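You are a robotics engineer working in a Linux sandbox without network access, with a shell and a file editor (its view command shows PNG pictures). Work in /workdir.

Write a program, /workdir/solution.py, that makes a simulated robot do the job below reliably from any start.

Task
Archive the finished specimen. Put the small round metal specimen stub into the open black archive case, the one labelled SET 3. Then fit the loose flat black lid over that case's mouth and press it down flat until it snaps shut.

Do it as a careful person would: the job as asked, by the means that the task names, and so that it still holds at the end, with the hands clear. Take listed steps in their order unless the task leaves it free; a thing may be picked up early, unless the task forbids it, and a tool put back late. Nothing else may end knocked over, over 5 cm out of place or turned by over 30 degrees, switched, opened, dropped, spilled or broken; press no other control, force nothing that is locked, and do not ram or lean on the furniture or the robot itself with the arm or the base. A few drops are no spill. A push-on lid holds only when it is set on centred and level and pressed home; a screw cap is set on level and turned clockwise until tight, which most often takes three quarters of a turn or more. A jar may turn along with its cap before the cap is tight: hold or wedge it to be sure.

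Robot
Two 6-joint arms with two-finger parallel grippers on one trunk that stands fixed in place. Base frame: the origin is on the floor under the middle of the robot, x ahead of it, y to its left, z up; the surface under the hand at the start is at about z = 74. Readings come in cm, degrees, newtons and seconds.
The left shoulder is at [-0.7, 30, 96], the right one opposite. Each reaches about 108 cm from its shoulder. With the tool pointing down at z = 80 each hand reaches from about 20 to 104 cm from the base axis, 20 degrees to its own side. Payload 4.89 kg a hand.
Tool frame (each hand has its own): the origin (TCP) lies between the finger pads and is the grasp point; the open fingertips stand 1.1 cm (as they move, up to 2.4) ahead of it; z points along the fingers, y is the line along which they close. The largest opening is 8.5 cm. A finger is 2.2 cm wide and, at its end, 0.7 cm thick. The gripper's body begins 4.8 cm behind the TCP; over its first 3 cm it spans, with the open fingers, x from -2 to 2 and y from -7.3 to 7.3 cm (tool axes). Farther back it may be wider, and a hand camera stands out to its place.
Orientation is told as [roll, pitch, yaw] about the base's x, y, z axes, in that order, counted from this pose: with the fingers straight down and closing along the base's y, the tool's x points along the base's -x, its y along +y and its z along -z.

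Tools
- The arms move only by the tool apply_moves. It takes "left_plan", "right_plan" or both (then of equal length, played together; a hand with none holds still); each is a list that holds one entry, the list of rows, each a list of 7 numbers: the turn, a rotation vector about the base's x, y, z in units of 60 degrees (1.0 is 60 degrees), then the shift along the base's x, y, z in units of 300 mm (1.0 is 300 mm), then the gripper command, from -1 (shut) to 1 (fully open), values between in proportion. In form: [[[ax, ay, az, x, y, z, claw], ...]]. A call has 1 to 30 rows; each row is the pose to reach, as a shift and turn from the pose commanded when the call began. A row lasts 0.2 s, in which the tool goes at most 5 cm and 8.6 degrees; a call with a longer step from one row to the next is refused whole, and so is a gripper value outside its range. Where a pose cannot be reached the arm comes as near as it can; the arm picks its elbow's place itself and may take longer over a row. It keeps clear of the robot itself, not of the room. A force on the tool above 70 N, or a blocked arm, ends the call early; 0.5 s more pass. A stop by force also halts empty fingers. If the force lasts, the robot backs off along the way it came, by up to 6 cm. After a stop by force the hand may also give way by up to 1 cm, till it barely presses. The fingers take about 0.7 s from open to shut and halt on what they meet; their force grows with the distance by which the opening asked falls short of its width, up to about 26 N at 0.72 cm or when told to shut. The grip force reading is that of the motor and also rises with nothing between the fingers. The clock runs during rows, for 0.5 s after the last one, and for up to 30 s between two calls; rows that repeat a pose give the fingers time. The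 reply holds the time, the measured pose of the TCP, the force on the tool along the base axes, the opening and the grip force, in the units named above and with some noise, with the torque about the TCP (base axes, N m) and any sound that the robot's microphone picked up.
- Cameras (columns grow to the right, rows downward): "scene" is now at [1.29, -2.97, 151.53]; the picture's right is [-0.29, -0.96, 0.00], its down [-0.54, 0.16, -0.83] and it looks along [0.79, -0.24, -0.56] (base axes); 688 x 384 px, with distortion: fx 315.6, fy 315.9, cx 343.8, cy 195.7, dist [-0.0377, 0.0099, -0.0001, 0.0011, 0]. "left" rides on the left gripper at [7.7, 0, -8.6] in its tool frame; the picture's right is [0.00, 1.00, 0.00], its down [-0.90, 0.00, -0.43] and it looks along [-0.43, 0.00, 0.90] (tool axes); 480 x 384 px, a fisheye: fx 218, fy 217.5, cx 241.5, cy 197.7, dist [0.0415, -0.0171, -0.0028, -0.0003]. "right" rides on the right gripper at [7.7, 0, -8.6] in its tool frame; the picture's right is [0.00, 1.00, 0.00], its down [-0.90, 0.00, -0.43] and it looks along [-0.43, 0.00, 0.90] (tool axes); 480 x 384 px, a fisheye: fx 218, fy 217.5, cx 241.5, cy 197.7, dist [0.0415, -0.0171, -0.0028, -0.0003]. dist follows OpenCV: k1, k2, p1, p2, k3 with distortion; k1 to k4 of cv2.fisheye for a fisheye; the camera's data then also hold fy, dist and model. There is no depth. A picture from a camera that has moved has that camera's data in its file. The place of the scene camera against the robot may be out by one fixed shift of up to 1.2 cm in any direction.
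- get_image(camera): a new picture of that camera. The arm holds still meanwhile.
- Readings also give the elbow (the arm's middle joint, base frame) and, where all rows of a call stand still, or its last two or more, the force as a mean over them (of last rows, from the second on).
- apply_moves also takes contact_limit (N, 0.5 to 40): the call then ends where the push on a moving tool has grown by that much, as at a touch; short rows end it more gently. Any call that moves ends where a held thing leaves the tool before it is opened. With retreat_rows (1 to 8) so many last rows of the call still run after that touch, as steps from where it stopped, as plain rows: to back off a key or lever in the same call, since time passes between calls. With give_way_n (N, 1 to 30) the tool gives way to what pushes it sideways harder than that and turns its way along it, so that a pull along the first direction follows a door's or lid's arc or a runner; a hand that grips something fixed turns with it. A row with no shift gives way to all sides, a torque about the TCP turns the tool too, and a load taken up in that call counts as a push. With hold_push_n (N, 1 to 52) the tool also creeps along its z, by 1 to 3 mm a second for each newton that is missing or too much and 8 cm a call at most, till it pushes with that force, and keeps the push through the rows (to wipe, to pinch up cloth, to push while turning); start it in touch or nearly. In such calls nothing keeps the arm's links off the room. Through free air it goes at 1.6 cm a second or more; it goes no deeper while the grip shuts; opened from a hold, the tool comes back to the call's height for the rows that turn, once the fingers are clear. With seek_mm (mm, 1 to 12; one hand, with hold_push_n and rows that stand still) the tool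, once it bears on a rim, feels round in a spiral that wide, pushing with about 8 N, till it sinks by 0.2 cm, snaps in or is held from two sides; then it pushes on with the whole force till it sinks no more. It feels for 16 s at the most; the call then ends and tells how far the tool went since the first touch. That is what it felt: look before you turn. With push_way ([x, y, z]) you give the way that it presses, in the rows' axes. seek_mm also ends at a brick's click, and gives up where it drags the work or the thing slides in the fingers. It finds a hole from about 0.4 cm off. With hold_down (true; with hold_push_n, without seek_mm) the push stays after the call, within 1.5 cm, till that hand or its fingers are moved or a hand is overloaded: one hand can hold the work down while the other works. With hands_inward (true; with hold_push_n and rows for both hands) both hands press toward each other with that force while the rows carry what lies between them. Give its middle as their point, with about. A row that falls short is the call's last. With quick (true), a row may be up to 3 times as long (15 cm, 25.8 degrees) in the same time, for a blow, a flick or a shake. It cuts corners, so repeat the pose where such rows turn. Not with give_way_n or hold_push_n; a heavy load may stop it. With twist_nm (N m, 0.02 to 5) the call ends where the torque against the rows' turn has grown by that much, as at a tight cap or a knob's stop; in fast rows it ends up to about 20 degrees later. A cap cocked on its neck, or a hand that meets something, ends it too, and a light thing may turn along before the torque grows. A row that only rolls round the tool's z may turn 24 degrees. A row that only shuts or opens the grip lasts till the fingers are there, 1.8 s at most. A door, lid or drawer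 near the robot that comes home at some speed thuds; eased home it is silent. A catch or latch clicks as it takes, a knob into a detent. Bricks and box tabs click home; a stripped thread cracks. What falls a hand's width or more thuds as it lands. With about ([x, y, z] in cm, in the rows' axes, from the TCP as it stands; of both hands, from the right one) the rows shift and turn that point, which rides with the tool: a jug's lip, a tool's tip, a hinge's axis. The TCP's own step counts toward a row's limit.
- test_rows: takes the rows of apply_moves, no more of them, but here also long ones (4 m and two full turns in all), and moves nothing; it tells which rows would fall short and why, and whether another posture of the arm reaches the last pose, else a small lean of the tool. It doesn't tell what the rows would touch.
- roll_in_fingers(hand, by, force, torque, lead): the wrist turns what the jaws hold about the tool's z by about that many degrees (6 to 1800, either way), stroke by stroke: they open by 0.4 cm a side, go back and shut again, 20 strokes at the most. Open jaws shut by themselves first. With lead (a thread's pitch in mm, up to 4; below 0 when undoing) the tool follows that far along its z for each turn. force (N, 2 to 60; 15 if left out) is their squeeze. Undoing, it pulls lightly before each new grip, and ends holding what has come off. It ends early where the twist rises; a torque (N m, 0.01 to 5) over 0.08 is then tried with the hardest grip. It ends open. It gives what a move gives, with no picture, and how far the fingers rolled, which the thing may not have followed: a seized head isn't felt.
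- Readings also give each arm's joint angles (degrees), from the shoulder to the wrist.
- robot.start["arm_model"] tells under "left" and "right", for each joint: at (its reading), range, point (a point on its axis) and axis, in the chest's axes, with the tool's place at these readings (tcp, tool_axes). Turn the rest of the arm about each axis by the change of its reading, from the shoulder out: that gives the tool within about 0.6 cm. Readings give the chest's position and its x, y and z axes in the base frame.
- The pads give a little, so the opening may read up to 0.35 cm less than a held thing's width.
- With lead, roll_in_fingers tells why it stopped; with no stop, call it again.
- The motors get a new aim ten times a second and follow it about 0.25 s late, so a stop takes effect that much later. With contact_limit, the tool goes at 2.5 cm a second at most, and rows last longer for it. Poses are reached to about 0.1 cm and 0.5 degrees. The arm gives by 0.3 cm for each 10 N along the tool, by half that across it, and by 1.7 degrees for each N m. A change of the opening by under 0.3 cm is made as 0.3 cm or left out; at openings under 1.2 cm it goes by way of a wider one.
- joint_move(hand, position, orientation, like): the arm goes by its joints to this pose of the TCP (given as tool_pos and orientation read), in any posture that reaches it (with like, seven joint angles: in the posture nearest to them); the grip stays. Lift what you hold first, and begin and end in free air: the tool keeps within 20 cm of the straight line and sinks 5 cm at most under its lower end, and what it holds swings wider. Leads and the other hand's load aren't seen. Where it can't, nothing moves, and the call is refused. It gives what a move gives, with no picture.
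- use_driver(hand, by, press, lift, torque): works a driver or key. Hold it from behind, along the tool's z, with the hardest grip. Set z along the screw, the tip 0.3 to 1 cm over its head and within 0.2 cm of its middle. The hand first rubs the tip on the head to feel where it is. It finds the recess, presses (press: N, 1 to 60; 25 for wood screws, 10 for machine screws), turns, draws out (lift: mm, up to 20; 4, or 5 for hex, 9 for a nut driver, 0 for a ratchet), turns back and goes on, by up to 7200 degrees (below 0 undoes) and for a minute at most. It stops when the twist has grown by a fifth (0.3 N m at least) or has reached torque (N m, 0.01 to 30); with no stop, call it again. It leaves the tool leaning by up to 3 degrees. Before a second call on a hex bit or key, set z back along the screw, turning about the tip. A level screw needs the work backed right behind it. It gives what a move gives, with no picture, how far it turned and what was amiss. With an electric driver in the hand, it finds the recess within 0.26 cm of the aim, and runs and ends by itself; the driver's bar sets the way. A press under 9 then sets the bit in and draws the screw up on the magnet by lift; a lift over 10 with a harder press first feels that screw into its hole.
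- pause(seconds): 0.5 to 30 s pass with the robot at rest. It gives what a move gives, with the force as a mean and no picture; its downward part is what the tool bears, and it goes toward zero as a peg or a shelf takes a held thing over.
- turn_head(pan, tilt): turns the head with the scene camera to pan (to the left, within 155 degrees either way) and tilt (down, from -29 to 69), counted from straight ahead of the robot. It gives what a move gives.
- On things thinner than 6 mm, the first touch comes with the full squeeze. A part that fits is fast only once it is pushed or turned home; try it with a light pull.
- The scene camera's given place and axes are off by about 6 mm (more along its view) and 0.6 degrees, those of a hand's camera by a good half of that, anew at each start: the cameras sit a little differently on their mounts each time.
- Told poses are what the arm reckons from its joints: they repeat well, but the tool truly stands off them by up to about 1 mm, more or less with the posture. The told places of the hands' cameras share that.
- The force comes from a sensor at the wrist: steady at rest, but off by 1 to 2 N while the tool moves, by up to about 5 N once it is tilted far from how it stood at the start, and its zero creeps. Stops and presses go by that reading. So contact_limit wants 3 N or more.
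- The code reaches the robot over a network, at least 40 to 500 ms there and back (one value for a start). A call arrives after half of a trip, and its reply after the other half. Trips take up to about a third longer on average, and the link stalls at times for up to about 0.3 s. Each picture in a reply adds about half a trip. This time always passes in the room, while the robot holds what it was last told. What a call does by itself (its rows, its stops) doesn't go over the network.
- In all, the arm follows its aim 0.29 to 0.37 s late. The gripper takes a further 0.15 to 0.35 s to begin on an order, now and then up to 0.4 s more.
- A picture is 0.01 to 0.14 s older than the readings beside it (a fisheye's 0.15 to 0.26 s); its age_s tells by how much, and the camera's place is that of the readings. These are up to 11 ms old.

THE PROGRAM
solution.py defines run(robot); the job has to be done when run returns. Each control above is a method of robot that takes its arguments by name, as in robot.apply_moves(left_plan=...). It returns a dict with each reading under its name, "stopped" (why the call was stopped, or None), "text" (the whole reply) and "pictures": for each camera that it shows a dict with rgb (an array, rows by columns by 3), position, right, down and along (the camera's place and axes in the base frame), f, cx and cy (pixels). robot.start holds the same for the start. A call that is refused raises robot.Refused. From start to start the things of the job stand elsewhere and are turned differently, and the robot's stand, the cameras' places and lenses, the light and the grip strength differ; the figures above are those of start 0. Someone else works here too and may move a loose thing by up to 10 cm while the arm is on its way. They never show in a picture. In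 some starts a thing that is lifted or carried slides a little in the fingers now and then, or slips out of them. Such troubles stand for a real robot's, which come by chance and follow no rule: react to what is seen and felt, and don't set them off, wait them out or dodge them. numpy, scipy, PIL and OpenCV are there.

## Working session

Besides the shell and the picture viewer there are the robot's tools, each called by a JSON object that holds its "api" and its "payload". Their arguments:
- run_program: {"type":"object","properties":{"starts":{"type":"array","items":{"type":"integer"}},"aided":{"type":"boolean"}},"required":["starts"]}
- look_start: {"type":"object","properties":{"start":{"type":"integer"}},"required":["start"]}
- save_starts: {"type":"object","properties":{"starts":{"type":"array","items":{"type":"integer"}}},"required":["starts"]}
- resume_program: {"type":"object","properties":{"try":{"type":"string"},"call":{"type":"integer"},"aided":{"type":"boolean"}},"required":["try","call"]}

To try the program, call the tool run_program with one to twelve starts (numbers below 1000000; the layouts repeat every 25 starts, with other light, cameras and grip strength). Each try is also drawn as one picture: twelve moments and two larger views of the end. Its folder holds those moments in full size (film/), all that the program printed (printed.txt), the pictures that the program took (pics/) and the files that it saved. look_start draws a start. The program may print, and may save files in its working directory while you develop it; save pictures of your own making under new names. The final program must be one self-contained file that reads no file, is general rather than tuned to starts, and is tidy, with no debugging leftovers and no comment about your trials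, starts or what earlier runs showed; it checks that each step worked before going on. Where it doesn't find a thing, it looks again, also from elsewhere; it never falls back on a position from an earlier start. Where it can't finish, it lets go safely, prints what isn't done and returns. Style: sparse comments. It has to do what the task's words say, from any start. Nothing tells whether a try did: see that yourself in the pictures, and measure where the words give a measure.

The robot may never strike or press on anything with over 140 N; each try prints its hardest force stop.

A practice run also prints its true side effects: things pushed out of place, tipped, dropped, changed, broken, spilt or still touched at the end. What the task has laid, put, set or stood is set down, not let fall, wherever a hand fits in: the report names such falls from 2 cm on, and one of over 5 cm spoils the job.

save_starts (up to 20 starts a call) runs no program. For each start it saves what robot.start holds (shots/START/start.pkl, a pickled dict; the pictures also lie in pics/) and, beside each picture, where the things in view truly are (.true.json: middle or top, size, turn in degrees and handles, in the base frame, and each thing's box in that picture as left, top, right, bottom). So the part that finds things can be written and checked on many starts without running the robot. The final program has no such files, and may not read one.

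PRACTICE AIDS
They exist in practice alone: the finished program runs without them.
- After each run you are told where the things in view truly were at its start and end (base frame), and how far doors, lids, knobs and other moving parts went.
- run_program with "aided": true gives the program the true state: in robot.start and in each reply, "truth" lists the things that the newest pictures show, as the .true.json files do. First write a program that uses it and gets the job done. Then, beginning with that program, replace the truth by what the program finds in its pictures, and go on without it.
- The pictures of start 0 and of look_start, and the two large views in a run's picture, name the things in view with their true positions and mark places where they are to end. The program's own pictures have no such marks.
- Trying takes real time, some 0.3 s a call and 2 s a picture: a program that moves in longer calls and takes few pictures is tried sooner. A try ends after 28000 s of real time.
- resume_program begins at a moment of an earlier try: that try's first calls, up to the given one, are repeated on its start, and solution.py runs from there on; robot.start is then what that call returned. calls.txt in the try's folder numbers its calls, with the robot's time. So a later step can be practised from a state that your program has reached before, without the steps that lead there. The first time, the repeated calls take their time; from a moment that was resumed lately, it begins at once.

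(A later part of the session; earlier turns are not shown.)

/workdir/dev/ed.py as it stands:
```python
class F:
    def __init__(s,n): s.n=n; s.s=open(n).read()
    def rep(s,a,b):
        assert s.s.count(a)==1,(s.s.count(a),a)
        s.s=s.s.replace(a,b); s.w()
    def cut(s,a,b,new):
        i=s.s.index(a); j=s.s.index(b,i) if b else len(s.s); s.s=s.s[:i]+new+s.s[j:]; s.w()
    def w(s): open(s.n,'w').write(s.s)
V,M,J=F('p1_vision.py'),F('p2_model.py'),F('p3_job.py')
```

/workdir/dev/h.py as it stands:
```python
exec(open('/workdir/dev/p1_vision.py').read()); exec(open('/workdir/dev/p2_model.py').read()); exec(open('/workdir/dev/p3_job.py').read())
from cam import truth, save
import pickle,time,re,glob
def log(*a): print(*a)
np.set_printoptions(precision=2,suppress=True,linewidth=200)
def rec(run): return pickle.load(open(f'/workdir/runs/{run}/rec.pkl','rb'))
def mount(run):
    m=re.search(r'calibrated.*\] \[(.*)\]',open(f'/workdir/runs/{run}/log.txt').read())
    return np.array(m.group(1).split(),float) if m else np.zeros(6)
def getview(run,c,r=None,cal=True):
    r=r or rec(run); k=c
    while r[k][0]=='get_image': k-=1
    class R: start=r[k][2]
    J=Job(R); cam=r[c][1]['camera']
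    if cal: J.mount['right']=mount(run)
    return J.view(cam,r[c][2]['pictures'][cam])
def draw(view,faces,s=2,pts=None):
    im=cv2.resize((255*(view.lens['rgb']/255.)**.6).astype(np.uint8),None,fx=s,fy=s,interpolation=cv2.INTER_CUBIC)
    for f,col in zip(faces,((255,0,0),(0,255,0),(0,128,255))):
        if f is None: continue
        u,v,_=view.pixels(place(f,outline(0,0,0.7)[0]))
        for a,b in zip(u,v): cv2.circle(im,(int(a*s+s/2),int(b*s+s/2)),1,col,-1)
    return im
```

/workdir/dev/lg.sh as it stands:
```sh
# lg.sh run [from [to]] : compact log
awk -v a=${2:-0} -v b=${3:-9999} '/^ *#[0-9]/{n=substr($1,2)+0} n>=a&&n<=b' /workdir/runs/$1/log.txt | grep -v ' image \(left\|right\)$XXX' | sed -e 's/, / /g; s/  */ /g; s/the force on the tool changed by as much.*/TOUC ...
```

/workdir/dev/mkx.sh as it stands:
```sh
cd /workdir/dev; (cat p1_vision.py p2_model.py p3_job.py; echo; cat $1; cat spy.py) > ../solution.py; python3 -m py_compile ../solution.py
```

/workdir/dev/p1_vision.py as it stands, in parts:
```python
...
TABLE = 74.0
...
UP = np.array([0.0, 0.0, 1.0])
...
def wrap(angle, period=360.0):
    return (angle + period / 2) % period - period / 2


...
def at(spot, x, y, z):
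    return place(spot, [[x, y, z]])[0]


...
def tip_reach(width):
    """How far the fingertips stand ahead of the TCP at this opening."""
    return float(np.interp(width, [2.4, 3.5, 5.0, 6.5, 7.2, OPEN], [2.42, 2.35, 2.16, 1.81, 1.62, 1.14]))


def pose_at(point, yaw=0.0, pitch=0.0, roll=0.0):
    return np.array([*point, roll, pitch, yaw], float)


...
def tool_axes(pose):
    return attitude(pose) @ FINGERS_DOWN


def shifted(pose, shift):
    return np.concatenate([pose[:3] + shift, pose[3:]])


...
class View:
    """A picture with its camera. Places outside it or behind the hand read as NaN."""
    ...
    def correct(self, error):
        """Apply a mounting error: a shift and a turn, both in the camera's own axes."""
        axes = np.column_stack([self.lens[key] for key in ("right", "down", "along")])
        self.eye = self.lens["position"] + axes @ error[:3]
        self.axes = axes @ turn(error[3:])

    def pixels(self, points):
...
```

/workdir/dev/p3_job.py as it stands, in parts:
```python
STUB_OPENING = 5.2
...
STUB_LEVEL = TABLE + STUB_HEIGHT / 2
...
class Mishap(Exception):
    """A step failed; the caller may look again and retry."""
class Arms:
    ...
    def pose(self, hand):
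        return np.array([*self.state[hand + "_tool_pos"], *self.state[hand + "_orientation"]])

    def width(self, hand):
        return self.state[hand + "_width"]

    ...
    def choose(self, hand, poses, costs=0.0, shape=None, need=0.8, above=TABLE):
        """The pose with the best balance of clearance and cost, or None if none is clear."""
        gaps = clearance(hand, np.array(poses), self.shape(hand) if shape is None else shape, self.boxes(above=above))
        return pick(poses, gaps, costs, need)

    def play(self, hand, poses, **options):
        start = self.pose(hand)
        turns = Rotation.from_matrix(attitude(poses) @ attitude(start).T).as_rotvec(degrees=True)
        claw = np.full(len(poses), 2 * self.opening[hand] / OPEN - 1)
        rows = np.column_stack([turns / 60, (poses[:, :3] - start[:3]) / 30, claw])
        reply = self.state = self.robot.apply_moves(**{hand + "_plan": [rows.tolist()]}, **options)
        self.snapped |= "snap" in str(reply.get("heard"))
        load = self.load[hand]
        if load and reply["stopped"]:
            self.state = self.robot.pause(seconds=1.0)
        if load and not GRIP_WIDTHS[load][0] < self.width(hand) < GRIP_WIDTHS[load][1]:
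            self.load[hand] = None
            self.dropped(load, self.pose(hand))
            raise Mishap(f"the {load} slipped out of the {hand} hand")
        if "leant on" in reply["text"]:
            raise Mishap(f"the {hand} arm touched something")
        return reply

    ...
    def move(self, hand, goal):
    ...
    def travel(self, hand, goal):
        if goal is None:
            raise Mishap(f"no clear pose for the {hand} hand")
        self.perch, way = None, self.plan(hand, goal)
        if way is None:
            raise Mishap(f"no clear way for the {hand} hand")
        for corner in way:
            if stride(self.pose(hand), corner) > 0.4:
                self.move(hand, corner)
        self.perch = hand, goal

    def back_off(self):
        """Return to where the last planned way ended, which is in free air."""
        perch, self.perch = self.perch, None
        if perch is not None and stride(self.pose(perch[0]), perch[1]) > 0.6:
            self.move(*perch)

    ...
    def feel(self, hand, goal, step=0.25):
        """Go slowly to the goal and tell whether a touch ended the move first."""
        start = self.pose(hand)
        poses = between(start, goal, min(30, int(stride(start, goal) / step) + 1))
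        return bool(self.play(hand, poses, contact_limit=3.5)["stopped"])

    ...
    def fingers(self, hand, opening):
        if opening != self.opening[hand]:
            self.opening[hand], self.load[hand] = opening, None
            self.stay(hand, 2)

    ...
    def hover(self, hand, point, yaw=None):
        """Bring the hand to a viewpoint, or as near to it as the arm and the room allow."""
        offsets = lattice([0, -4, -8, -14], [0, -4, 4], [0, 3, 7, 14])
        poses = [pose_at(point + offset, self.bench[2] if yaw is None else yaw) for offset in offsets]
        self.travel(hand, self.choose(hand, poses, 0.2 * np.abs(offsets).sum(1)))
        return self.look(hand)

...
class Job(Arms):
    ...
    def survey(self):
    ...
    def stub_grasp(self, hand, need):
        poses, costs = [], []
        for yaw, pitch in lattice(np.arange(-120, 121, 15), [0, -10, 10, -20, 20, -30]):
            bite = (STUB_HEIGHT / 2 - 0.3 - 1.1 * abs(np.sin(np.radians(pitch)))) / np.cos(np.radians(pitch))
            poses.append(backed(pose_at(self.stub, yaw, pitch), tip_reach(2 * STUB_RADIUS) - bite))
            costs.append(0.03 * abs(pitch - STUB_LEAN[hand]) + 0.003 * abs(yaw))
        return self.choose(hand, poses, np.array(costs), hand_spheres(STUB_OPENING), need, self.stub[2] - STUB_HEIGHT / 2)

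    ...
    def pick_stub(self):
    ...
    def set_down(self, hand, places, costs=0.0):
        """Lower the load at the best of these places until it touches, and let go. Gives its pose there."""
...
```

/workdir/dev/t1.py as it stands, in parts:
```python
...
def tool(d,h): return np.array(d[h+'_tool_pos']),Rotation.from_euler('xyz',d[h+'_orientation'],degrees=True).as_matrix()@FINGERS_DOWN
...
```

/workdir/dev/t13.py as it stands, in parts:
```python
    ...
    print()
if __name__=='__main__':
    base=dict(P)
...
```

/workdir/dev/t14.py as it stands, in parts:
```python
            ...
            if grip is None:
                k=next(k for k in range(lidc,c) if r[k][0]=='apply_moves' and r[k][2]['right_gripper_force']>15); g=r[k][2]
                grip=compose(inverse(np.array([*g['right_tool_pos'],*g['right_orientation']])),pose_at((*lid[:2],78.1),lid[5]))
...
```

{"api": "run_program", "payload": {"starts": [10,13,2], "aided": true}}

```text
start 10: the program crashed; ended at 25 s after 14 calls; force stops 0; side effects: none; picture: runs/026_start10/film.png
truly, at the start (base frame, cm): specimen stub middle [74.6, 8.6, 74.9], turned -20.0 degrees; slide archive case middle [79.4, -34.6, 83.2], turned 88.0 degrees; sputter coater power switch middle [54.3, -55.0, 88.5], turned to -0.0 degrees (shut 0.0, open 36.0); sputter coater lid middle [72.8, -64.5, 115.4], turned to -0.0 degrees (shut 0.0, open 88.0); sputter coater pump button middle [46.7, -58.0, 80.7], slid to -0.0 (shut 0.0, open 0.3); sputter coater timer knob middle [54.7, -67.0, 88.0], turned to 0.0 degrees (shut 0.0, open 180.0)
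truly, at the end (base frame, cm): specimen stub middle [66.7, 8.2, 74.9], turned -16.0 degrees; slide archive case middle [79.4, -34.6, 83.2], turned 88.0 degrees; ring binder middle [79.0, -0.5, 88.5], turned -90.0 degrees; printed sheet middle [69.0, 27.0, 74.0], its own corners [[59.7, 12.0, 74.1], [81.2, 14.2, 74.0], [78.3, 42.0, 74.0], [56.8, 39.7, 74.0]], 100% lying open; slide archive case middle [85.0, -11.0, 83.2], turned -90.0 degrees; filament box middle [64.0, -15.0, 75.7], turned 0.0 degrees; slide archive case lid middle [64.0, -15.0, 77.8], turned -90.0 degrees; slide archive case lid middle [85.0, -11.0, 92.7], turned -90.0 degrees; long carton middle [68.5, 16.0, 50.5], turned -90.0 degrees; plastic tower top drawer middle [75.7, 16.0, 49.6], slid to 0.0 (shut 0.0, open 26.0); slide archive case middle [85.0, -19.2, 83.2], turned -90.0 degrees; slide archive case lid middle [85.0, -19.2, 92.7], turned -90.0 degrees; sputter coater lid middle [72.8, -64.5, 115.4], turned to -0.0 degrees (shut 0.0, open 88.0); sputter coater power switch middle [54.3, -55.0, 88.5], turned to -0.0 degrees (shut 0.0, open 36.0); plastic drawer tower middle [77.5, 16.0, 31.9], turned -90.0 degrees
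truly, parts that move: sputter coater power switch turns from 0 (shut) to 36 (open) degrees: -0 at the start, -0 to -0 on the way, -0 at the end; sputter coater lid turns from 0 (shut) to 88 (open) degrees: -0 at the start, -0 to -0 on the way, -0 at the end; sputter coater pump button slides from 0 (shut) to 3 (open) mm: -0 at the start, -0 to -0 on the way, -0 at the end; sputter coater timer knob turns from 0 (shut) to 180 (open) degrees: 0 at the start, 0 to 0 on the way, 0 at the end; plastic tower top drawer slides from 0 (shut) to 260 (open) mm: 0 at the start, 0 to 0 on the way, 0 at the end
Traceback (most recent call last):
  File "solution.py", line 1142, in run
    _run(s)
    ~~~~^^^
  File "solution.py", line 1101, in run
    J.travel("left", shifted(grasp, 5 * UP)); J.feel("left", grasp, 0.4); J.grasp("left", "stub")
                                                                          ~~~~~~~^^^^^^^^^^^^^^^^
  File "solution.py", line 651, in grasp
    raise Mishap(f"the {hand} hand missed the {thing}")
<run_path>.Mishap: the left hand missed the stub

start 13: the program crashed; ended at 14 s after 10 calls; force stops 1, the hardest at 70 N; side effects: none; picture: runs/026_start13/film.png
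truly, at the start (base frame, cm): specimen stub middle [86.3, 38.3, 74.9], turned -180.0 degrees; slide archive case middle [54.0, -25.2, 83.2], turned 74.0 degrees; sputter coater lid middle [62.8, -59.5, 115.4], turned to -0.0 degrees (shut 0.0, open 88.0); sputter coater power switch middle [44.3, -50.0, 88.5], turned to -0.0 degrees (shut 0.0, open 36.0); ring binder middle [69.0, 4.5, 88.5], turned -90.0 degrees; sputter coater timer knob middle [44.7, -62.0, 88.0], turned to 0.0 degrees (shut 0.0, open 180.0); slide archive case lid middle [75.0, -14.2, 92.7], turned -90.0 degrees; slide archive case lid middle [75.0, -6.0, 92.7], turned -90.0 degrees; sputter coater pump button middle [36.7, -53.0, 80.7], slid to -0.0 (shut 0.0, open 0.3)
truly, at the end (base frame, cm): specimen stub middle [86.3, 38.3, 74.9], turned -180.0 degrees; slide archive case middle [54.0, -25.2, 83.2], turned 74.0 degrees; printed sheet middle [59.0, 32.0, 74.0], its own corners [[49.7, 17.0, 74.1], [71.2, 19.2, 74.0], [68.3, 47.0, 74.0], [46.8, 44.7, 74.0]], 100% lying open; slide archive case lid middle [75.0, -14.2, 92.7], turned -90.0 degrees; sputter coater lid middle [62.8, -59.5, 115.4], turned to -0.0 degrees (shut 0.0, open 88.0); slide archive case lid middle [75.0, -6.0, 92.7], turned -90.0 degrees; ring binder middle [69.0, 4.5, 88.5], turned -90.0 degrees; sputter coater power switch middle [44.3, -50.0, 88.5], turned to -0.0 degrees (shut 0.0, open 36.0); slide archive case middle [75.0, -14.2, 83.2], turned -90.0 degrees; slide archive case lid middle [54.0, -10.0, 77.8], turned -90.0 degrees; plastic tower top drawer middle [65.7, 21.0, 49.6], slid to 0.0 (shut 0.0, open 26.0); filament box middle [54.0, -10.0, 75.7], turned 0.0 degrees; slide archive case middle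 [75.0, -6.0, 83.2], turned -90.0 degrees
truly, parts that move: sputter coater lid turns from 0 (shut) to 88 (open) degrees: -0 at the start, -0 to -0 on the way, -0 at the end; sputter coater power switch turns from 0 (shut) to 36 (open) degrees: -0 at the start, -0 to -0 on the way, -0 at the end; sputter coater timer knob turns from 0 (shut) to 180 (open) degrees: 0 at the start, 0 to 0 on the way, 0 at the end; sputter coater pump button slides from 0 (shut) to 3 (open) mm: -0 at the start, -0 to -0 on the way, -0 at the end; plastic tower top drawer slides from 0 (shut) to 260 (open) mm: 0 at the start, 0 to 0 on the way, 0 at the end
Traceback (most recent call last):
  File "solution.py", line 1142, in run
    _run(s)
    ~~~~^^^
  File "solution.py", line 1101, in run
    J.travel("left", shifted(grasp, 5 * UP)); J.feel("left", grasp, 0.4); J.grasp("left", "stub")
    ~~~~~~~~^^^^^^^^^^^^^^^^^^^^^^^^^^^^^^^^
  File "solution.py", line 616, in travel
    self.move(hand, corner)
    ~~~~~~~~~^^^^^^^^^^^^^^
  File "solution.py", line 600, in move
    raise Mishap(f"the {hand} arm met something on its way")
<run_path>.Mishap: the left arm met something on its way

start 2: the program crashed; ended at 13 s after 9 calls; force stops 1, the hardest at 80 N; side effects: none; picture: runs/026_start2/film.png
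truly, at the start (base frame, cm): specimen stub middle [95.6, 33.3, 74.9], turned 17.0 degrees; slide archive case middle [77.8, -25.1, 83.2], turned 81.0 degrees; sputter coater lid middle [72.8, -59.5, 115.4], turned to -0.0 degrees (shut 0.0, open 88.0); sputter coater power switch middle [54.3, -50.0, 88.5], turned to -0.0 degrees (shut 0.0, open 36.0); slide archive case lid middle [85.0, -14.2, 92.7], turned -90.0 degrees
truly, at the end (base frame, cm): specimen stub middle [95.6, 33.3, 74.9], turned 17.0 degrees; slide archive case middle [77.8, -25.1, 83.2], turned 81.0 degrees; printed sheet middle [69.0, 32.0, 74.0], its own corners [[59.7, 17.0, 74.1], [81.2, 19.2, 74.0], [78.3, 47.0, 74.0], [56.8, 44.7, 74.0]], 100% lying open; slide archive case lid middle [85.0, -14.2, 92.7], turned -90.0 degrees; ring binder middle [79.0, 4.5, 88.5], turned -90.0 degrees; sputter coater lid middle [72.8, -59.5, 115.4], turned to -0.0 degrees (shut 0.0, open 88.0); slide archive case lid middle [85.0, -6.0, 92.7], turned -90.0 degrees; sputter coater power switch middle [54.3, -50.0, 88.5], turned to -0.0 degrees (shut 0.0, open 36.0); plastic tower top drawer middle [75.7, 21.0, 49.6], slid to 0.0 (shut 0.0, open 26.0); slide archive case middle [85.0, -6.0, 83.2], turned -90.0 degrees; slide archive case middle [85.0, -14.2, 83.2], turned -90.0 degrees; slide archive case lid middle [64.0, -10.0, 77.8], turned -90.0 degrees; long carton middle [68.5, 21.0, 50.5], turned -90.0 degrees; filament box middle [64.0, -10.0, 75.7], turned 0.0 degrees
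truly, parts that move: sputter coater lid turns from 0 (shut) to 88 (open) degrees: -0 at the start, -0 to -0 on the way, -0 at the end; sputter coater power switch turns from 0 (shut) to 36 (open) degrees: -0 at the start, -0 to -0 on the way, -0 at the end; plastic tower top drawer slides from 0 (shut) to 260 (open) mm: 0 at the start, 0 to 0 on the way, 0 at the end
Traceback (most recent call last):
  File "solution.py", line 1142, in run
    _run(s)
    ~~~~^^^
  File "solution.py", line 1101, in run
    J.travel("left", shifted(grasp, 5 * UP)); J.feel("left", grasp, 0.4); J.grasp("left", "stub")
    ~~~~~~~~^^^^^^^^^^^^^^^^^^^^^^^^^^^^^^^^
  File "solution.py", line 616, in travel
    self.move(hand, corner)
    ~~~~~~~~~^^^^^^^^^^^^^^
  File "solution.py", line 600, in move
    raise Mishap(f"the {hand} arm met something on its way")
<run_path>.Mishap: the left arm met something on its way
```

```bash
cd /workdir/dev; python3 - <<'E'
from ed import *
J.rep('''        if goal is None:
            raise Mishap(f"no clear pose for the {hand} hand")
''','''        if goal is None or self.choose(hand, [goal], need=0.0, above=goal[2] - 4) is None:
            raise Mishap(f"no clear pose for the {hand} hand")
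''')
E
cat > x4.py <<'E'
def run(robot):
    J = Job(robot)
    J.survey()
    def tr():
        g = robot.get_image(camera="left")
        L = [t for t in g["truth"] if t["name"].endswith("stub")]
        return L[0] if L else None
    def fetch():
        J.hover("left", at(J.bench, 22, 58, 106))
        J.stub = np.array(tr()["centre"])
    J.stub_hand = lambda: ("left", J.stub_grasp("left", 0.6))
    for k in range(6):
        try:
            fetch(); J.pick_stub()
            J.set_down("left", [pose_at(at(J.bench, 16, 54, STUB_LEVEL), 0)]); break
        except Mishap as e: print(e); J.back_off()
    n = 0
    for g in range(10):
        J.fingers("left", STUB_OPENING)
        J.hover("left", at(J.bench, 16, 56, 90))
        t = tr()
        if t is None: print("gone"); return
        yaw = 0 if t["tilt"] < 20 else wrap(t["yaw"], 180)
        grasp = pose_at((*t["centre"][:2], TABLE + 0.12 + 2.42), yaw)
        J.travel("left", shifted(grasp, 5 * UP)); J.feel("left", grasp, 0.4); J.grasp("left", "stub")
        print("grasp", t["tilt"], J.pose("left"), J.state["left_contact_force"], J.width("left"))
        t0 = J.state["time_s"]; last = None; d = 0
        try:
            while n < 56:
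                n += 1
                goal = pose_at(at(J.bench, 16, 52 + 7 * (n % 2), grasp[2] + 2.5), yaw)
                d += np.linalg.norm(goal[:3] - J.pose("left")[:3])
                J.move("left", goal)
                t = tr()
                rel = np.array([*(np.array(t["centre"]) - J.pose("left")[:3]), t["tilt"]])
                if last is None or np.abs(rel - last)[:3].max() > 0.2 or abs(rel[3] - last[3]) > 3:
                    print(f"  t {J.state['time_s'] - t0:.1f} d {d:.0f}", rel, J.width("left")); last = rel
            print(f"held to the end {J.state['time_s'] - t0:.1f} d {d:.0f}")
            return
        except Mishap as e:
            print(f"t {J.state['time_s'] - t0:.1f} d {d:.0f}", e); J.perch = None
Job.dropped = lambda *a: None
E
bash mkx.sh x4.py
```

```text
(no output)
```

{"api": "run_program", "payload": {"starts": [10,13], "aided": true}}

```text
start 10: the program ran to its end; ended at 175 s after 161 calls; force stops 0; side effects: stub g4 is still touched; picture: runs/027_start10/film.png
truly, at the start (base frame, cm): specimen stub middle [74.6, 8.6, 74.9], turned -20.0 degrees; slide archive case middle [79.4, -34.6, 83.2], turned 88.0 degrees; sputter coater power switch middle [54.3, -55.0, 88.5], turned to -0.0 degrees (shut 0.0, open 36.0); sputter coater lid middle [72.8, -64.5, 115.4], turned to -0.0 degrees (shut 0.0, open 88.0); sputter coater pump button middle [46.7, -58.0, 80.7], slid to -0.0 (shut 0.0, open 0.3); sputter coater timer knob middle [54.7, -67.0, 88.0], turned to 0.0 degrees (shut 0.0, open 180.0)
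truly, at the end (base frame, cm): specimen stub middle [69.7, 14.8, 76.9], turned 44.0 degrees; slide archive case middle [79.4, -34.6, 83.2], turned 88.0 degrees; printed sheet middle [69.0, 27.0, 74.0], its own corners [[59.7, 12.0, 74.1], [81.2, 14.2, 74.0], [78.3, 42.0, 74.0], [56.8, 39.7, 74.0]], 100% lying open; ring binder middle [79.0, -0.5, 88.5], turned -90.0 degrees; long carton middle [68.5, 16.0, 50.5], turned -90.0 degrees; plastic tower top drawer middle [75.7, 16.0, 49.6], slid to 0.0 (shut 0.0, open 26.0); slide archive case middle [85.0, -11.0, 83.2], turned -90.0 degrees; slide archive case lid middle [64.0, -15.0, 77.8], turned -90.0 degrees; filament box middle [64.0, -15.0, 75.7], turned 0.0 degrees; slide archive case lid middle [85.0, -19.2, 92.7], turned -90.0 degrees; slide archive case lid middle [85.0, -11.0, 92.7], turned -90.0 degrees; sputter coater lid middle [72.8, -64.5, 115.4], turned to -0.0 degrees (shut 0.0, open 88.0); slide archive case middle [85.0, -19.2, 83.2], turned -90.0 degrees; sputter coater power switch middle [54.3, -55.0, 88.5], turned to -0.0 degrees (shut 0.0, open 36.0)
truly, parts that move: sputter coater power switch turns from 0 (shut) to 36 (open) degrees: -0 at the start, -0 to -0 on the way, -0 at the end; sputter coater lid turns from 0 (shut) to 88 (open) degrees: -0 at the start, -0 to -0 on the way, -0 at the end; sputter coater pump button slides from 0 (shut) to 3 (open) mm: -0 at the start, -0 to -0 on the way, -0 at the end; sputter coater timer knob turns from 0 (shut) to 180 (open) degrees: 0 at the start, 0 to 0 on the way, 0 at the end; plastic tower top drawer slides from 0 (shut) to 260 (open) mm: 0 at the start, 0 to 0 on the way, 0 at the end
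grasp 0 [69.86 16.83 76.54  0.2  -0.3  -0.2 ] [0.0, -0.2, 0.3] 2.49
  t 1.5 d 6 [ 0.02 -0.02 -1.55  1.  ] 2.49
t 12.1 d 48 the stub slipped out of the left hand
grasp 0 [69.8  18.11 76.53 -0.1   0.1  -0.3 ] [-0.4, -0.3, 0.2] 2.44
  t 1.3 d 4 [-0.06  0.06 -1.55  0.  ] 2.44
  t 26.0 d 116 [ 0.01 -0.01 -1.87  0.  ] 2.44
  t 72.9 d 327 [-0.03  0.05 -2.14  0.  ] 2.41
held to the end 75.9 d 341

start 13: the program crashed; ended at 110 s after 67 calls; force stops 0; side effects: none; picture: runs/027_start13/film.png
truly, at the start (base frame, cm): specimen stub middle [86.3, 38.3, 74.9], turned -180.0 degrees; slide archive case middle [54.0, -25.2, 83.2], turned 74.0 degrees; sputter coater lid middle [62.8, -59.5, 115.4], turned to -0.0 degrees (shut 0.0, open 88.0); sputter coater power switch middle [44.3, -50.0, 88.5], turned to -0.0 degrees (shut 0.0, open 36.0); ring binder middle [69.0, 4.5, 88.5], turned -90.0 degrees; sputter coater timer knob middle [44.7, -62.0, 88.0], turned to 0.0 degrees (shut 0.0, open 180.0); slide archive case lid middle [75.0, -14.2, 92.7], turned -90.0 degrees; slide archive case lid middle [75.0, -6.0, 92.7], turned -90.0 degrees; sputter coater pump button middle [36.7, -53.0, 80.7], slid to -0.0 (shut 0.0, open 0.3)
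truly, at the end (base frame, cm): slide archive case middle [54.0, -25.2, 83.2], turned 74.0 degrees; printed sheet middle [59.0, 32.0, 74.0], its own corners [[49.7, 17.0, 74.1], [71.2, 19.2, 74.0], [68.3, 47.0, 74.0], [46.8, 44.7, 74.0]], 100% lying open; ring binder middle [69.0, 4.5, 88.5], turned -90.0 degrees; slide archive case lid middle [75.0, -14.2, 92.7], turned -90.0 degrees; slide archive case lid middle [75.0, -6.0, 92.7], turned -90.0 degrees; sputter coater lid middle [62.8, -59.5, 115.4], turned to -0.0 degrees (shut 0.0, open 88.0); slide archive case middle [75.0, -6.0, 83.2], turned -90.0 degrees; slide archive case lid middle [54.0, -10.0, 77.8], turned -90.0 degrees; filament box middle [54.0, -10.0, 75.7], turned 0.0 degrees; sputter coater power switch middle [44.3, -50.0, 88.5], turned to -0.0 degrees (shut 0.0, open 36.0); long carton middle [58.5, 21.0, 50.5], turned -90.0 degrees; slide archive case middle [75.0, -14.2, 83.2], turned -90.0 degrees; plastic tower top drawer middle [65.7, 21.0, 49.6], slid to 0.0 (shut 0.0, open 26.0)
truly, parts that move: sputter coater lid turns from 0 (shut) to 88 (open) degrees: -0 at the start, -0 to -0 on the way, -0 at the end; sputter coater power switch turns from 0 (shut) to 36 (open) degrees: -0 at the start, -0 to -0 on the way, -0 at the end; sputter coater timer knob turns from 0 (shut) to 180 (open) degrees: 0 at the start, 0 to 0 on the way, 0 at the end; sputter coater pump button slides from 0 (shut) to 3 (open) mm: -0 at the start, -0 to -0 on the way, -0 at the end; sputter coater coat button slides from 0 (shut) to 3 (open) mm: -0 at the start, -0 to -0 on the way, -0 at the end; plastic tower top drawer slides from 0 (shut) to 260 (open) mm: 0 at the start, 0 to 0 on the way, 0 at the end
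the left hand missed the stub
the left hand missed the stub
the stub is not where it was seen
the stub is not where it was seen
the stub is not where it was seen
the stub is not where it was seen
Traceback (most recent call last):
  File "solution.py", line 1147, in run
    _run(s)
    ~~~~^^^
  File "solution.py", line 1106, in run
    J.travel("left", shifted(grasp, 5 * UP)); J.feel("left", grasp, 0.4); J.grasp("left", "stub")
    ~~~~~~~~^^^^^^^^^^^^^^^^^^^^^^^^^^^^^^^^
  File "solution.py", line 610, in travel
    raise Mishap(f"no clear pose for the {hand} hand")
<run_path>.Mishap: no clear pose for the left hand
```

```bash
cd /workdir/dev; bash lg.sh 027_start13 18 | grep -v image; python3 - <<'E'
from h import *
r=rec('027_start13')
for i,k in enumerate(r):
    if k[0]=='get_image' and i>18: print(i,[(t['centre'],t['tilt']) for t in k[2]['truth'] if 'stub' in t['name']])
E
```

```text
calibrated 4 [ 54.15 -25.2 92.4 -0. -0. -16.12] [ 0.12 0.45 -0.3 0.5 -0.17 0.2 ]
bench [ 44.15 -32.04 -0.07]
 #19 t38.5 l [66.2 25.89 106.05] [-0.1 0.0 -0.1] w8.53 g0.1 F[0.4 0.3 0.5] 
 #22 t41.6 r [56.08 -26.11 116.04] [0.2 -0.2 -0.5] w8.53 g0.1 F[0.2 0.1 -0.5] 
 #23 t43.4 l [66.21 25.88 106.03] [-0.1 0.0 -0.1] w5.25 g0.0 F[0.4 0.2 0.2] 
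 #24 t46.7 l [82.12 38.39 82.1] [-0.1 -29.8 0.3] w5.25 g0.1 F[-0.1 0.2 0.2] 
spot stub [84.37 37.87 74.9 ] 0.31
 #26 t48.3 l [80.22 37.79 82.1] [0.5 -30.3 -0.4] w5.25 g0.1 F[-0.2 0.9 0.4] 
spot stub [84.45 38.4 74.9 ] 0.4
 #28 t49.9 l [81.41 38.45 80.13] [-0.1 -29.7 -0.2] w5.25 g0.0 F[-0.2 0.2 -0.1] 
 #29 t52.7 l [83.32 38.33 76.95] [-0.1 -30.1 0.2] w5.25 g0.1 F[-0.2 0.3 0.3] CL 
 #30 t54.7 l [83.32 38.34 76.95] [-0.1 -30.1 0.2] w0.0 g33.5 F[-0.3 0.2 0.5] 
 #31 t56.7 l [83.32 38.34 76.95] [-0.1 -30.1 0.2] w5.27 g0.1 F[-0.3 0.5 0.3] 
 #32 t58.2 l [80.19 37.92 82.1] [-0.1 -30.1 0.2] w5.27 g0.1 F[0.4 0.1 -0.6] 
 #33 t61.4 l [66.23 25.94 106.02] [-0.2 0.1 0.1] w5.27 g0.0 F[0.0 0.5 -0.4] 
 #36 t65.2 l [82.57 38.35 82.14] [0.2 -30.0 -0.4] w5.27 g0.0 F[-0.3 0.2 0.3] 
spot stub [84.89 38.01 74.9 ] 0.25
 #38 t66.8 l [80.66 38.04 82.13] [0.2 -30.0 0.2] w5.27 g0.1 F[0.2 0.9 0.4] 
spot stub [84.84 38.33 74.9 ] 0.38
 #40 t68.4 l [81.83 38.35 80.06] [0.2 -29.9 -0.4] w5.27 g0.0 F[-0.8 0.7 -0.1] 
 #41 t71.2 l [83.68 38.27 76.95] [-0.3 -29.9 0.4] w5.27 g0.1 F[-0.3 0.1 -0.2] CL 
 #42 t73.2 l [83.68 38.27 76.95] [-0.3 -29.9 0.4] w0.0 g34.3 F[-0.3 0.4 0.0] 
 #43 t75.0 l [83.68 38.27 76.95] [-0.3 -29.9 0.4] w5.25 g0.1 F[-0.2 0.3 -0.1] 
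 #44 t76.5 l [80.76 38.01 82.12] [0.2 -30.3 -0.2] w5.25 g0.0 F[-0.5 0.9 -0.3] 
 #45 t79.9 l [66.21 26.01 105.97] [-0.1 0.1 0.0] w5.25 g0.0 F[1.0 0.1 -0.6] 
 #48 t83.7 l [82.8 38.38 82.21] [-0.1 -29.9 -0.1] w5.25 g0.0 F[0.2 0.3 0.1] 
spot stub None 0.0
 #50 t87.5 l [66.27 25.92 105.99] [0.2 -0.3 -0.1] w5.25 g0.0 F[0.3 -0.2 -0.8] 
 #53 t91.3 l [82.82 38.37 82.14] [-0.2 -29.7 0.2] w5.25 g0.0 F[-0.5 0.0 0.2] 
spot stub None 0.0
 #55 t95.1 l [66.19 25.99 105.96] [0.2 -0.2 0.0] w5.25 g0.0 F[0.4 0.6 -0.6] 
 #58 t98.9 l [82.83 38.38 82.17] [-0.3 -29.8 0.0] w5.25 g0.0 F[-0.2 0.3 0.4] 
spot stub None 0.0
 #60 t102.7 l [66.2 25.92 106.02] [0.2 0.0 -0.1] w5.25 g0.0 F[0.5 0.4 -0.4] 
 #63 t106.5 l [82.85 38.41 82.14] [-0.1 -29.9 -0.1] w5.25 g0.1 F[-0.5 -0.1 -0.5] 
spot stub None 0.0
 #65 t110.0 l [60.17 23.9 89.96] [0.1 -0.4 -0.1] w5.25 g0.0 F[0.6 -0.5 -0.7] 
Traceback (most recent call last):
 File "solution.py" line 1147 in run
 _run(s)
 ~~~~^^^
 File "solution.py" line 1106 in run
 J.travel("left" shifted(grasp 5 * UP)); J.feel("left" grasp 0.4); J.grasp("left" "stub")
 ~~~~~~~~^^^^^^^^^^^^^^^^^^^^^^^^^^^^^^^^
 File "solution.py" line 610 in travel
 raise Mishap(f"no clear pose for the {hand} hand")
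<run_path>.Mishap: no clear pose for the left hand

20 [([86.3, 38.3, 74.9], 0)]
21 [([86.3, 38.3, 74.9], 0)]
25 [([86.3, 38.3, 74.9], 0)]
27 [([86.3, 38.3, 74.9], 0)]
34 [([86.7, 38.4, 74.9], 0)]
35 [([86.7, 38.4, 74.9], 0)]
37 [([86.7, 38.4, 74.9], 0)]
39 [([86.7, 38.4, 74.9], 0)]
46 [([87.0, 38.4, 74.9], 0)]
47 [([87.0, 38.4, 74.9], 0)]
49 [([87.0, 38.4, 74.9], 0)]
51 [([87.0, 38.4, 74.9], 0)]
52 [([87.0, 38.4, 74.9], 0)]
54 [([87.0, 38.4, 74.9], 0)]
56 [([87.0, 38.4, 74.9], 0)]
57 [([87.0, 38.4, 74.9], 0)]
59 [([87.0, 38.4, 74.9], 0)]
61 [([87.0, 38.4, 74.9], 0)]
62 [([87.0, 38.4, 74.9], 0)]
64 [([87.0, 38.4, 74.9], 0)]
66 [([87.0, 38.4, 74.9], 0)]
67 [([87.0, 38.4, 74.9], 0)]
```

```bash
cd /workdir/dev; python3 - <<'E'
from h import *
r=rec('027_start13'); ims=[]
for c in (25,27,37,39):
    v=getview('027_start13',c,r,cal=False)
    t=[t['centre'] for t in r[c][2]['truth'] if 'stub' in t['name']][0]
    im=draw(v,[],s=3)
    u,w,_=v.pixels(np.array([t]))
    cv2.circle(im,(int(u[0]*3),int(w[0]*3)),4,(255,0,0),-1)
    ims.append(im[300:1000,300:1140])
cv2.imwrite('/workdir/pics/o.png',np.vstack([np.hstack(ims[:2]),np.hstack(ims[2:])])[...,::-1])
E
```

```text
(no output)
```

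View /workdir/pics/o.png

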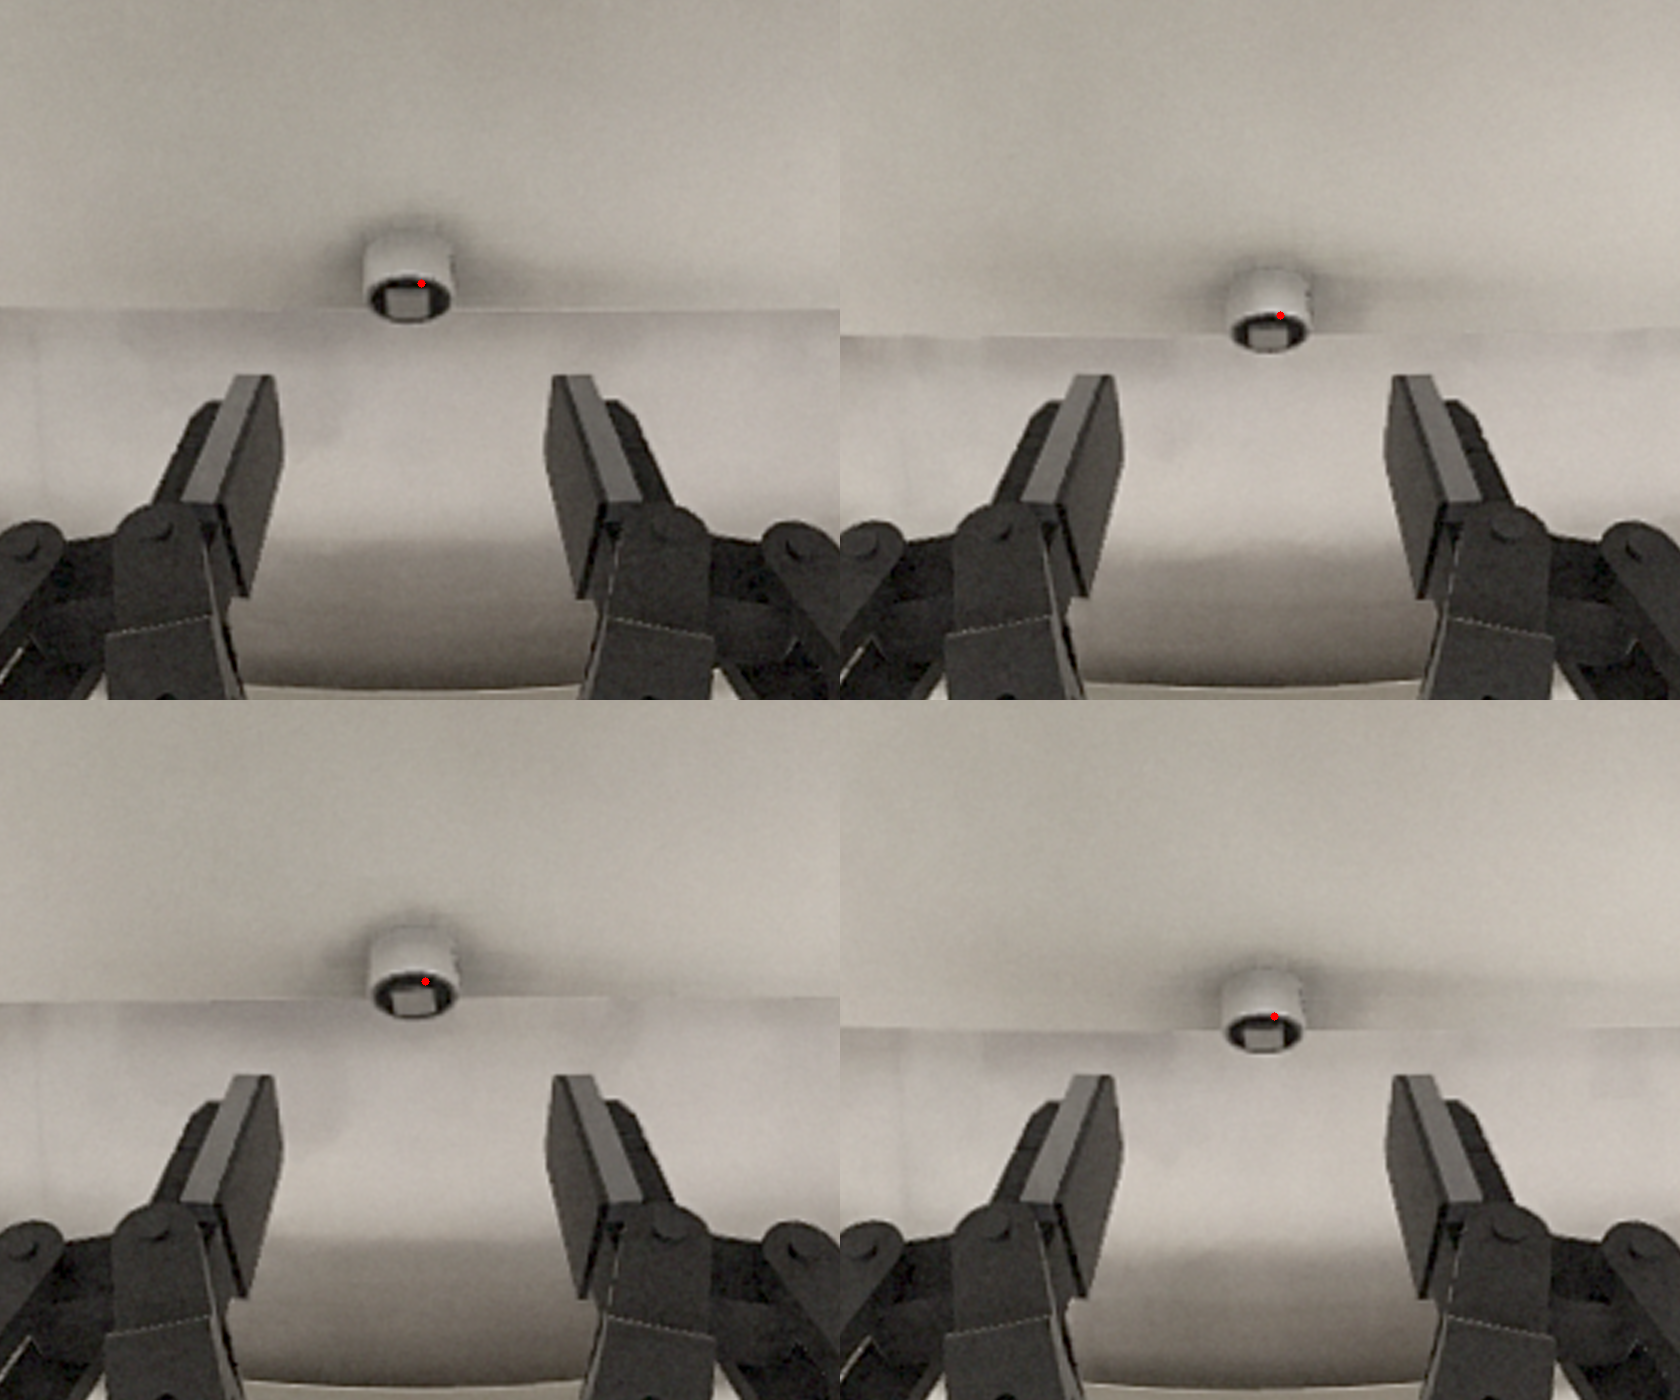

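```bash
cd /workdir/dev; cat > t20.py <<'E'
from h import *
import os
def closeups():
    out=[]
    for d in sorted(glob.glob('/workdir/runs/0[12]*_start*')):
        run=os.path.basename(d)
        if run[:3] not in ('019','022','024','027') or not os.path.exists(d+'/rec.pkl'): continue
        r=rec(run); L=open(d+'/log.txt').read().split('\n')
        for a,b in zip(L,L[1:]):
            m=re.match(r'\s+#(\d+) image (\w+)',a); n=re.match(r'spot stub \[(.*)\] ([\d.]+)',b)
            if m and n:
                c=int(m[1]); v=getview(run,c,r)
                if v.tool[2]<86 and 4.5<v.width<6:
                    # what followed: a grasp?
                    got=next((k[2][m[2]+'_width'] for k in r[c+1:c+5] if k[0]=='apply_moves' and k[2][m[2]+'_gripper_force']>10),None)
                    out.append((run,c,m[2],v,np.array(n[1].split(),float),float(n[2]),got))
    return out
if __name__=='__main__':
    C=closeups(); pickle.dump([(a,b,c,v.lens,v.tool,v.width,mount(a) if c=='right' else np.zeros(6),p,s,g) for a,b,c,v,p,s,g in C],open('close.pkl','wb'))
    ims=[]
    for i,(run,c,h,v,p,s,g) in enumerate(C):
        u,w,_=v.pixels(p[None]); u,w=int(u[0]),int(w[0])
        im=np.pad(v.lens['rgb'],((60,60),(60,60),(0,0)))[w+25:w+95,u+25:u+95]; im=cv2.resize(im,(140,140),interpolation=cv2.INTER_CUBIC)
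        cv2.putText(im,f'{i} {s} {g}',(1,11),0,.4,(255,0,0)); ims.append(im)
    while len(ims)%12: ims.append(0*ims[0])
    cv2.imwrite('/workdir/pics/o.png',np.vstack([np.hstack(ims[i:i+12]) for i in range(0,len(ims),12)])[...,::-1]); print(len(C))
E
python3 t20.py
```

```text
59
```

View /workdir/pics/o.png

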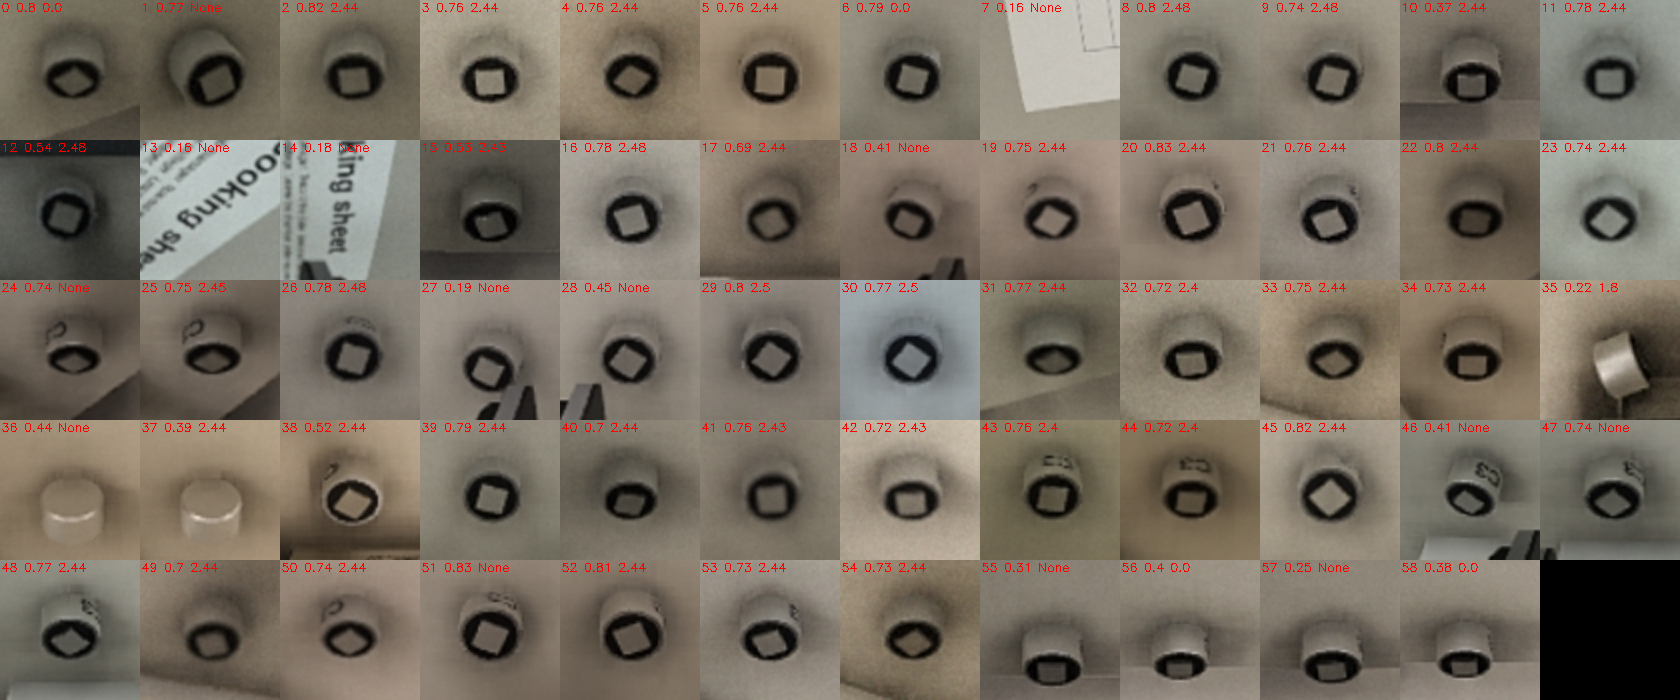

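```bash
cd /workdir/dev; cat > t21.py <<'E'
from h import *
C=pickle.load(open('close.pkl','rb'))
def mk(c):
    v=View(c[3],None,c[5]); v.correct(c[6]); return v
if __name__=='__main__':
  ims=[]
  for i in [i for i,c in enumerate(C) if c[2]=='right' and c[0][:3]=='024'][:6]:
    c=C[i]; v=mk(c); T=c[4]; h=c[5]/2; tip=tip_reach(c[5])
    P=[(x,s*h,tip) for x in np.linspace(-1.1,1.1,5) for s in(-1,1)]+[(1.1,s*(h+y),tip) for y in (.35,.7) for s in(-1,1)]+[(x,s*y,tip-z) for z in (1,2,3,3.75) for s in(-1,1) for x,y in((-1.1,h),(1.1,h),(1.1,h+.7))]
    u,w,_=v.pixels(T[:3]+np.array(P)@tool_axes(T).T)
    im=draw(v,[],s=4)
    for a,b in zip(u,w): cv2.circle(im,(int(a*4+2),int(b*4+2)),2,(255,0,0),-1)
    ims.append(im[850:1350,660:1280])
  cv2.imwrite('/workdir/pics/o.png',np.vstack([np.hstack(ims[:3]),np.hstack(ims[3:])])[...,::-1])
E
python3 t21.py
```

```text
(no output)
```

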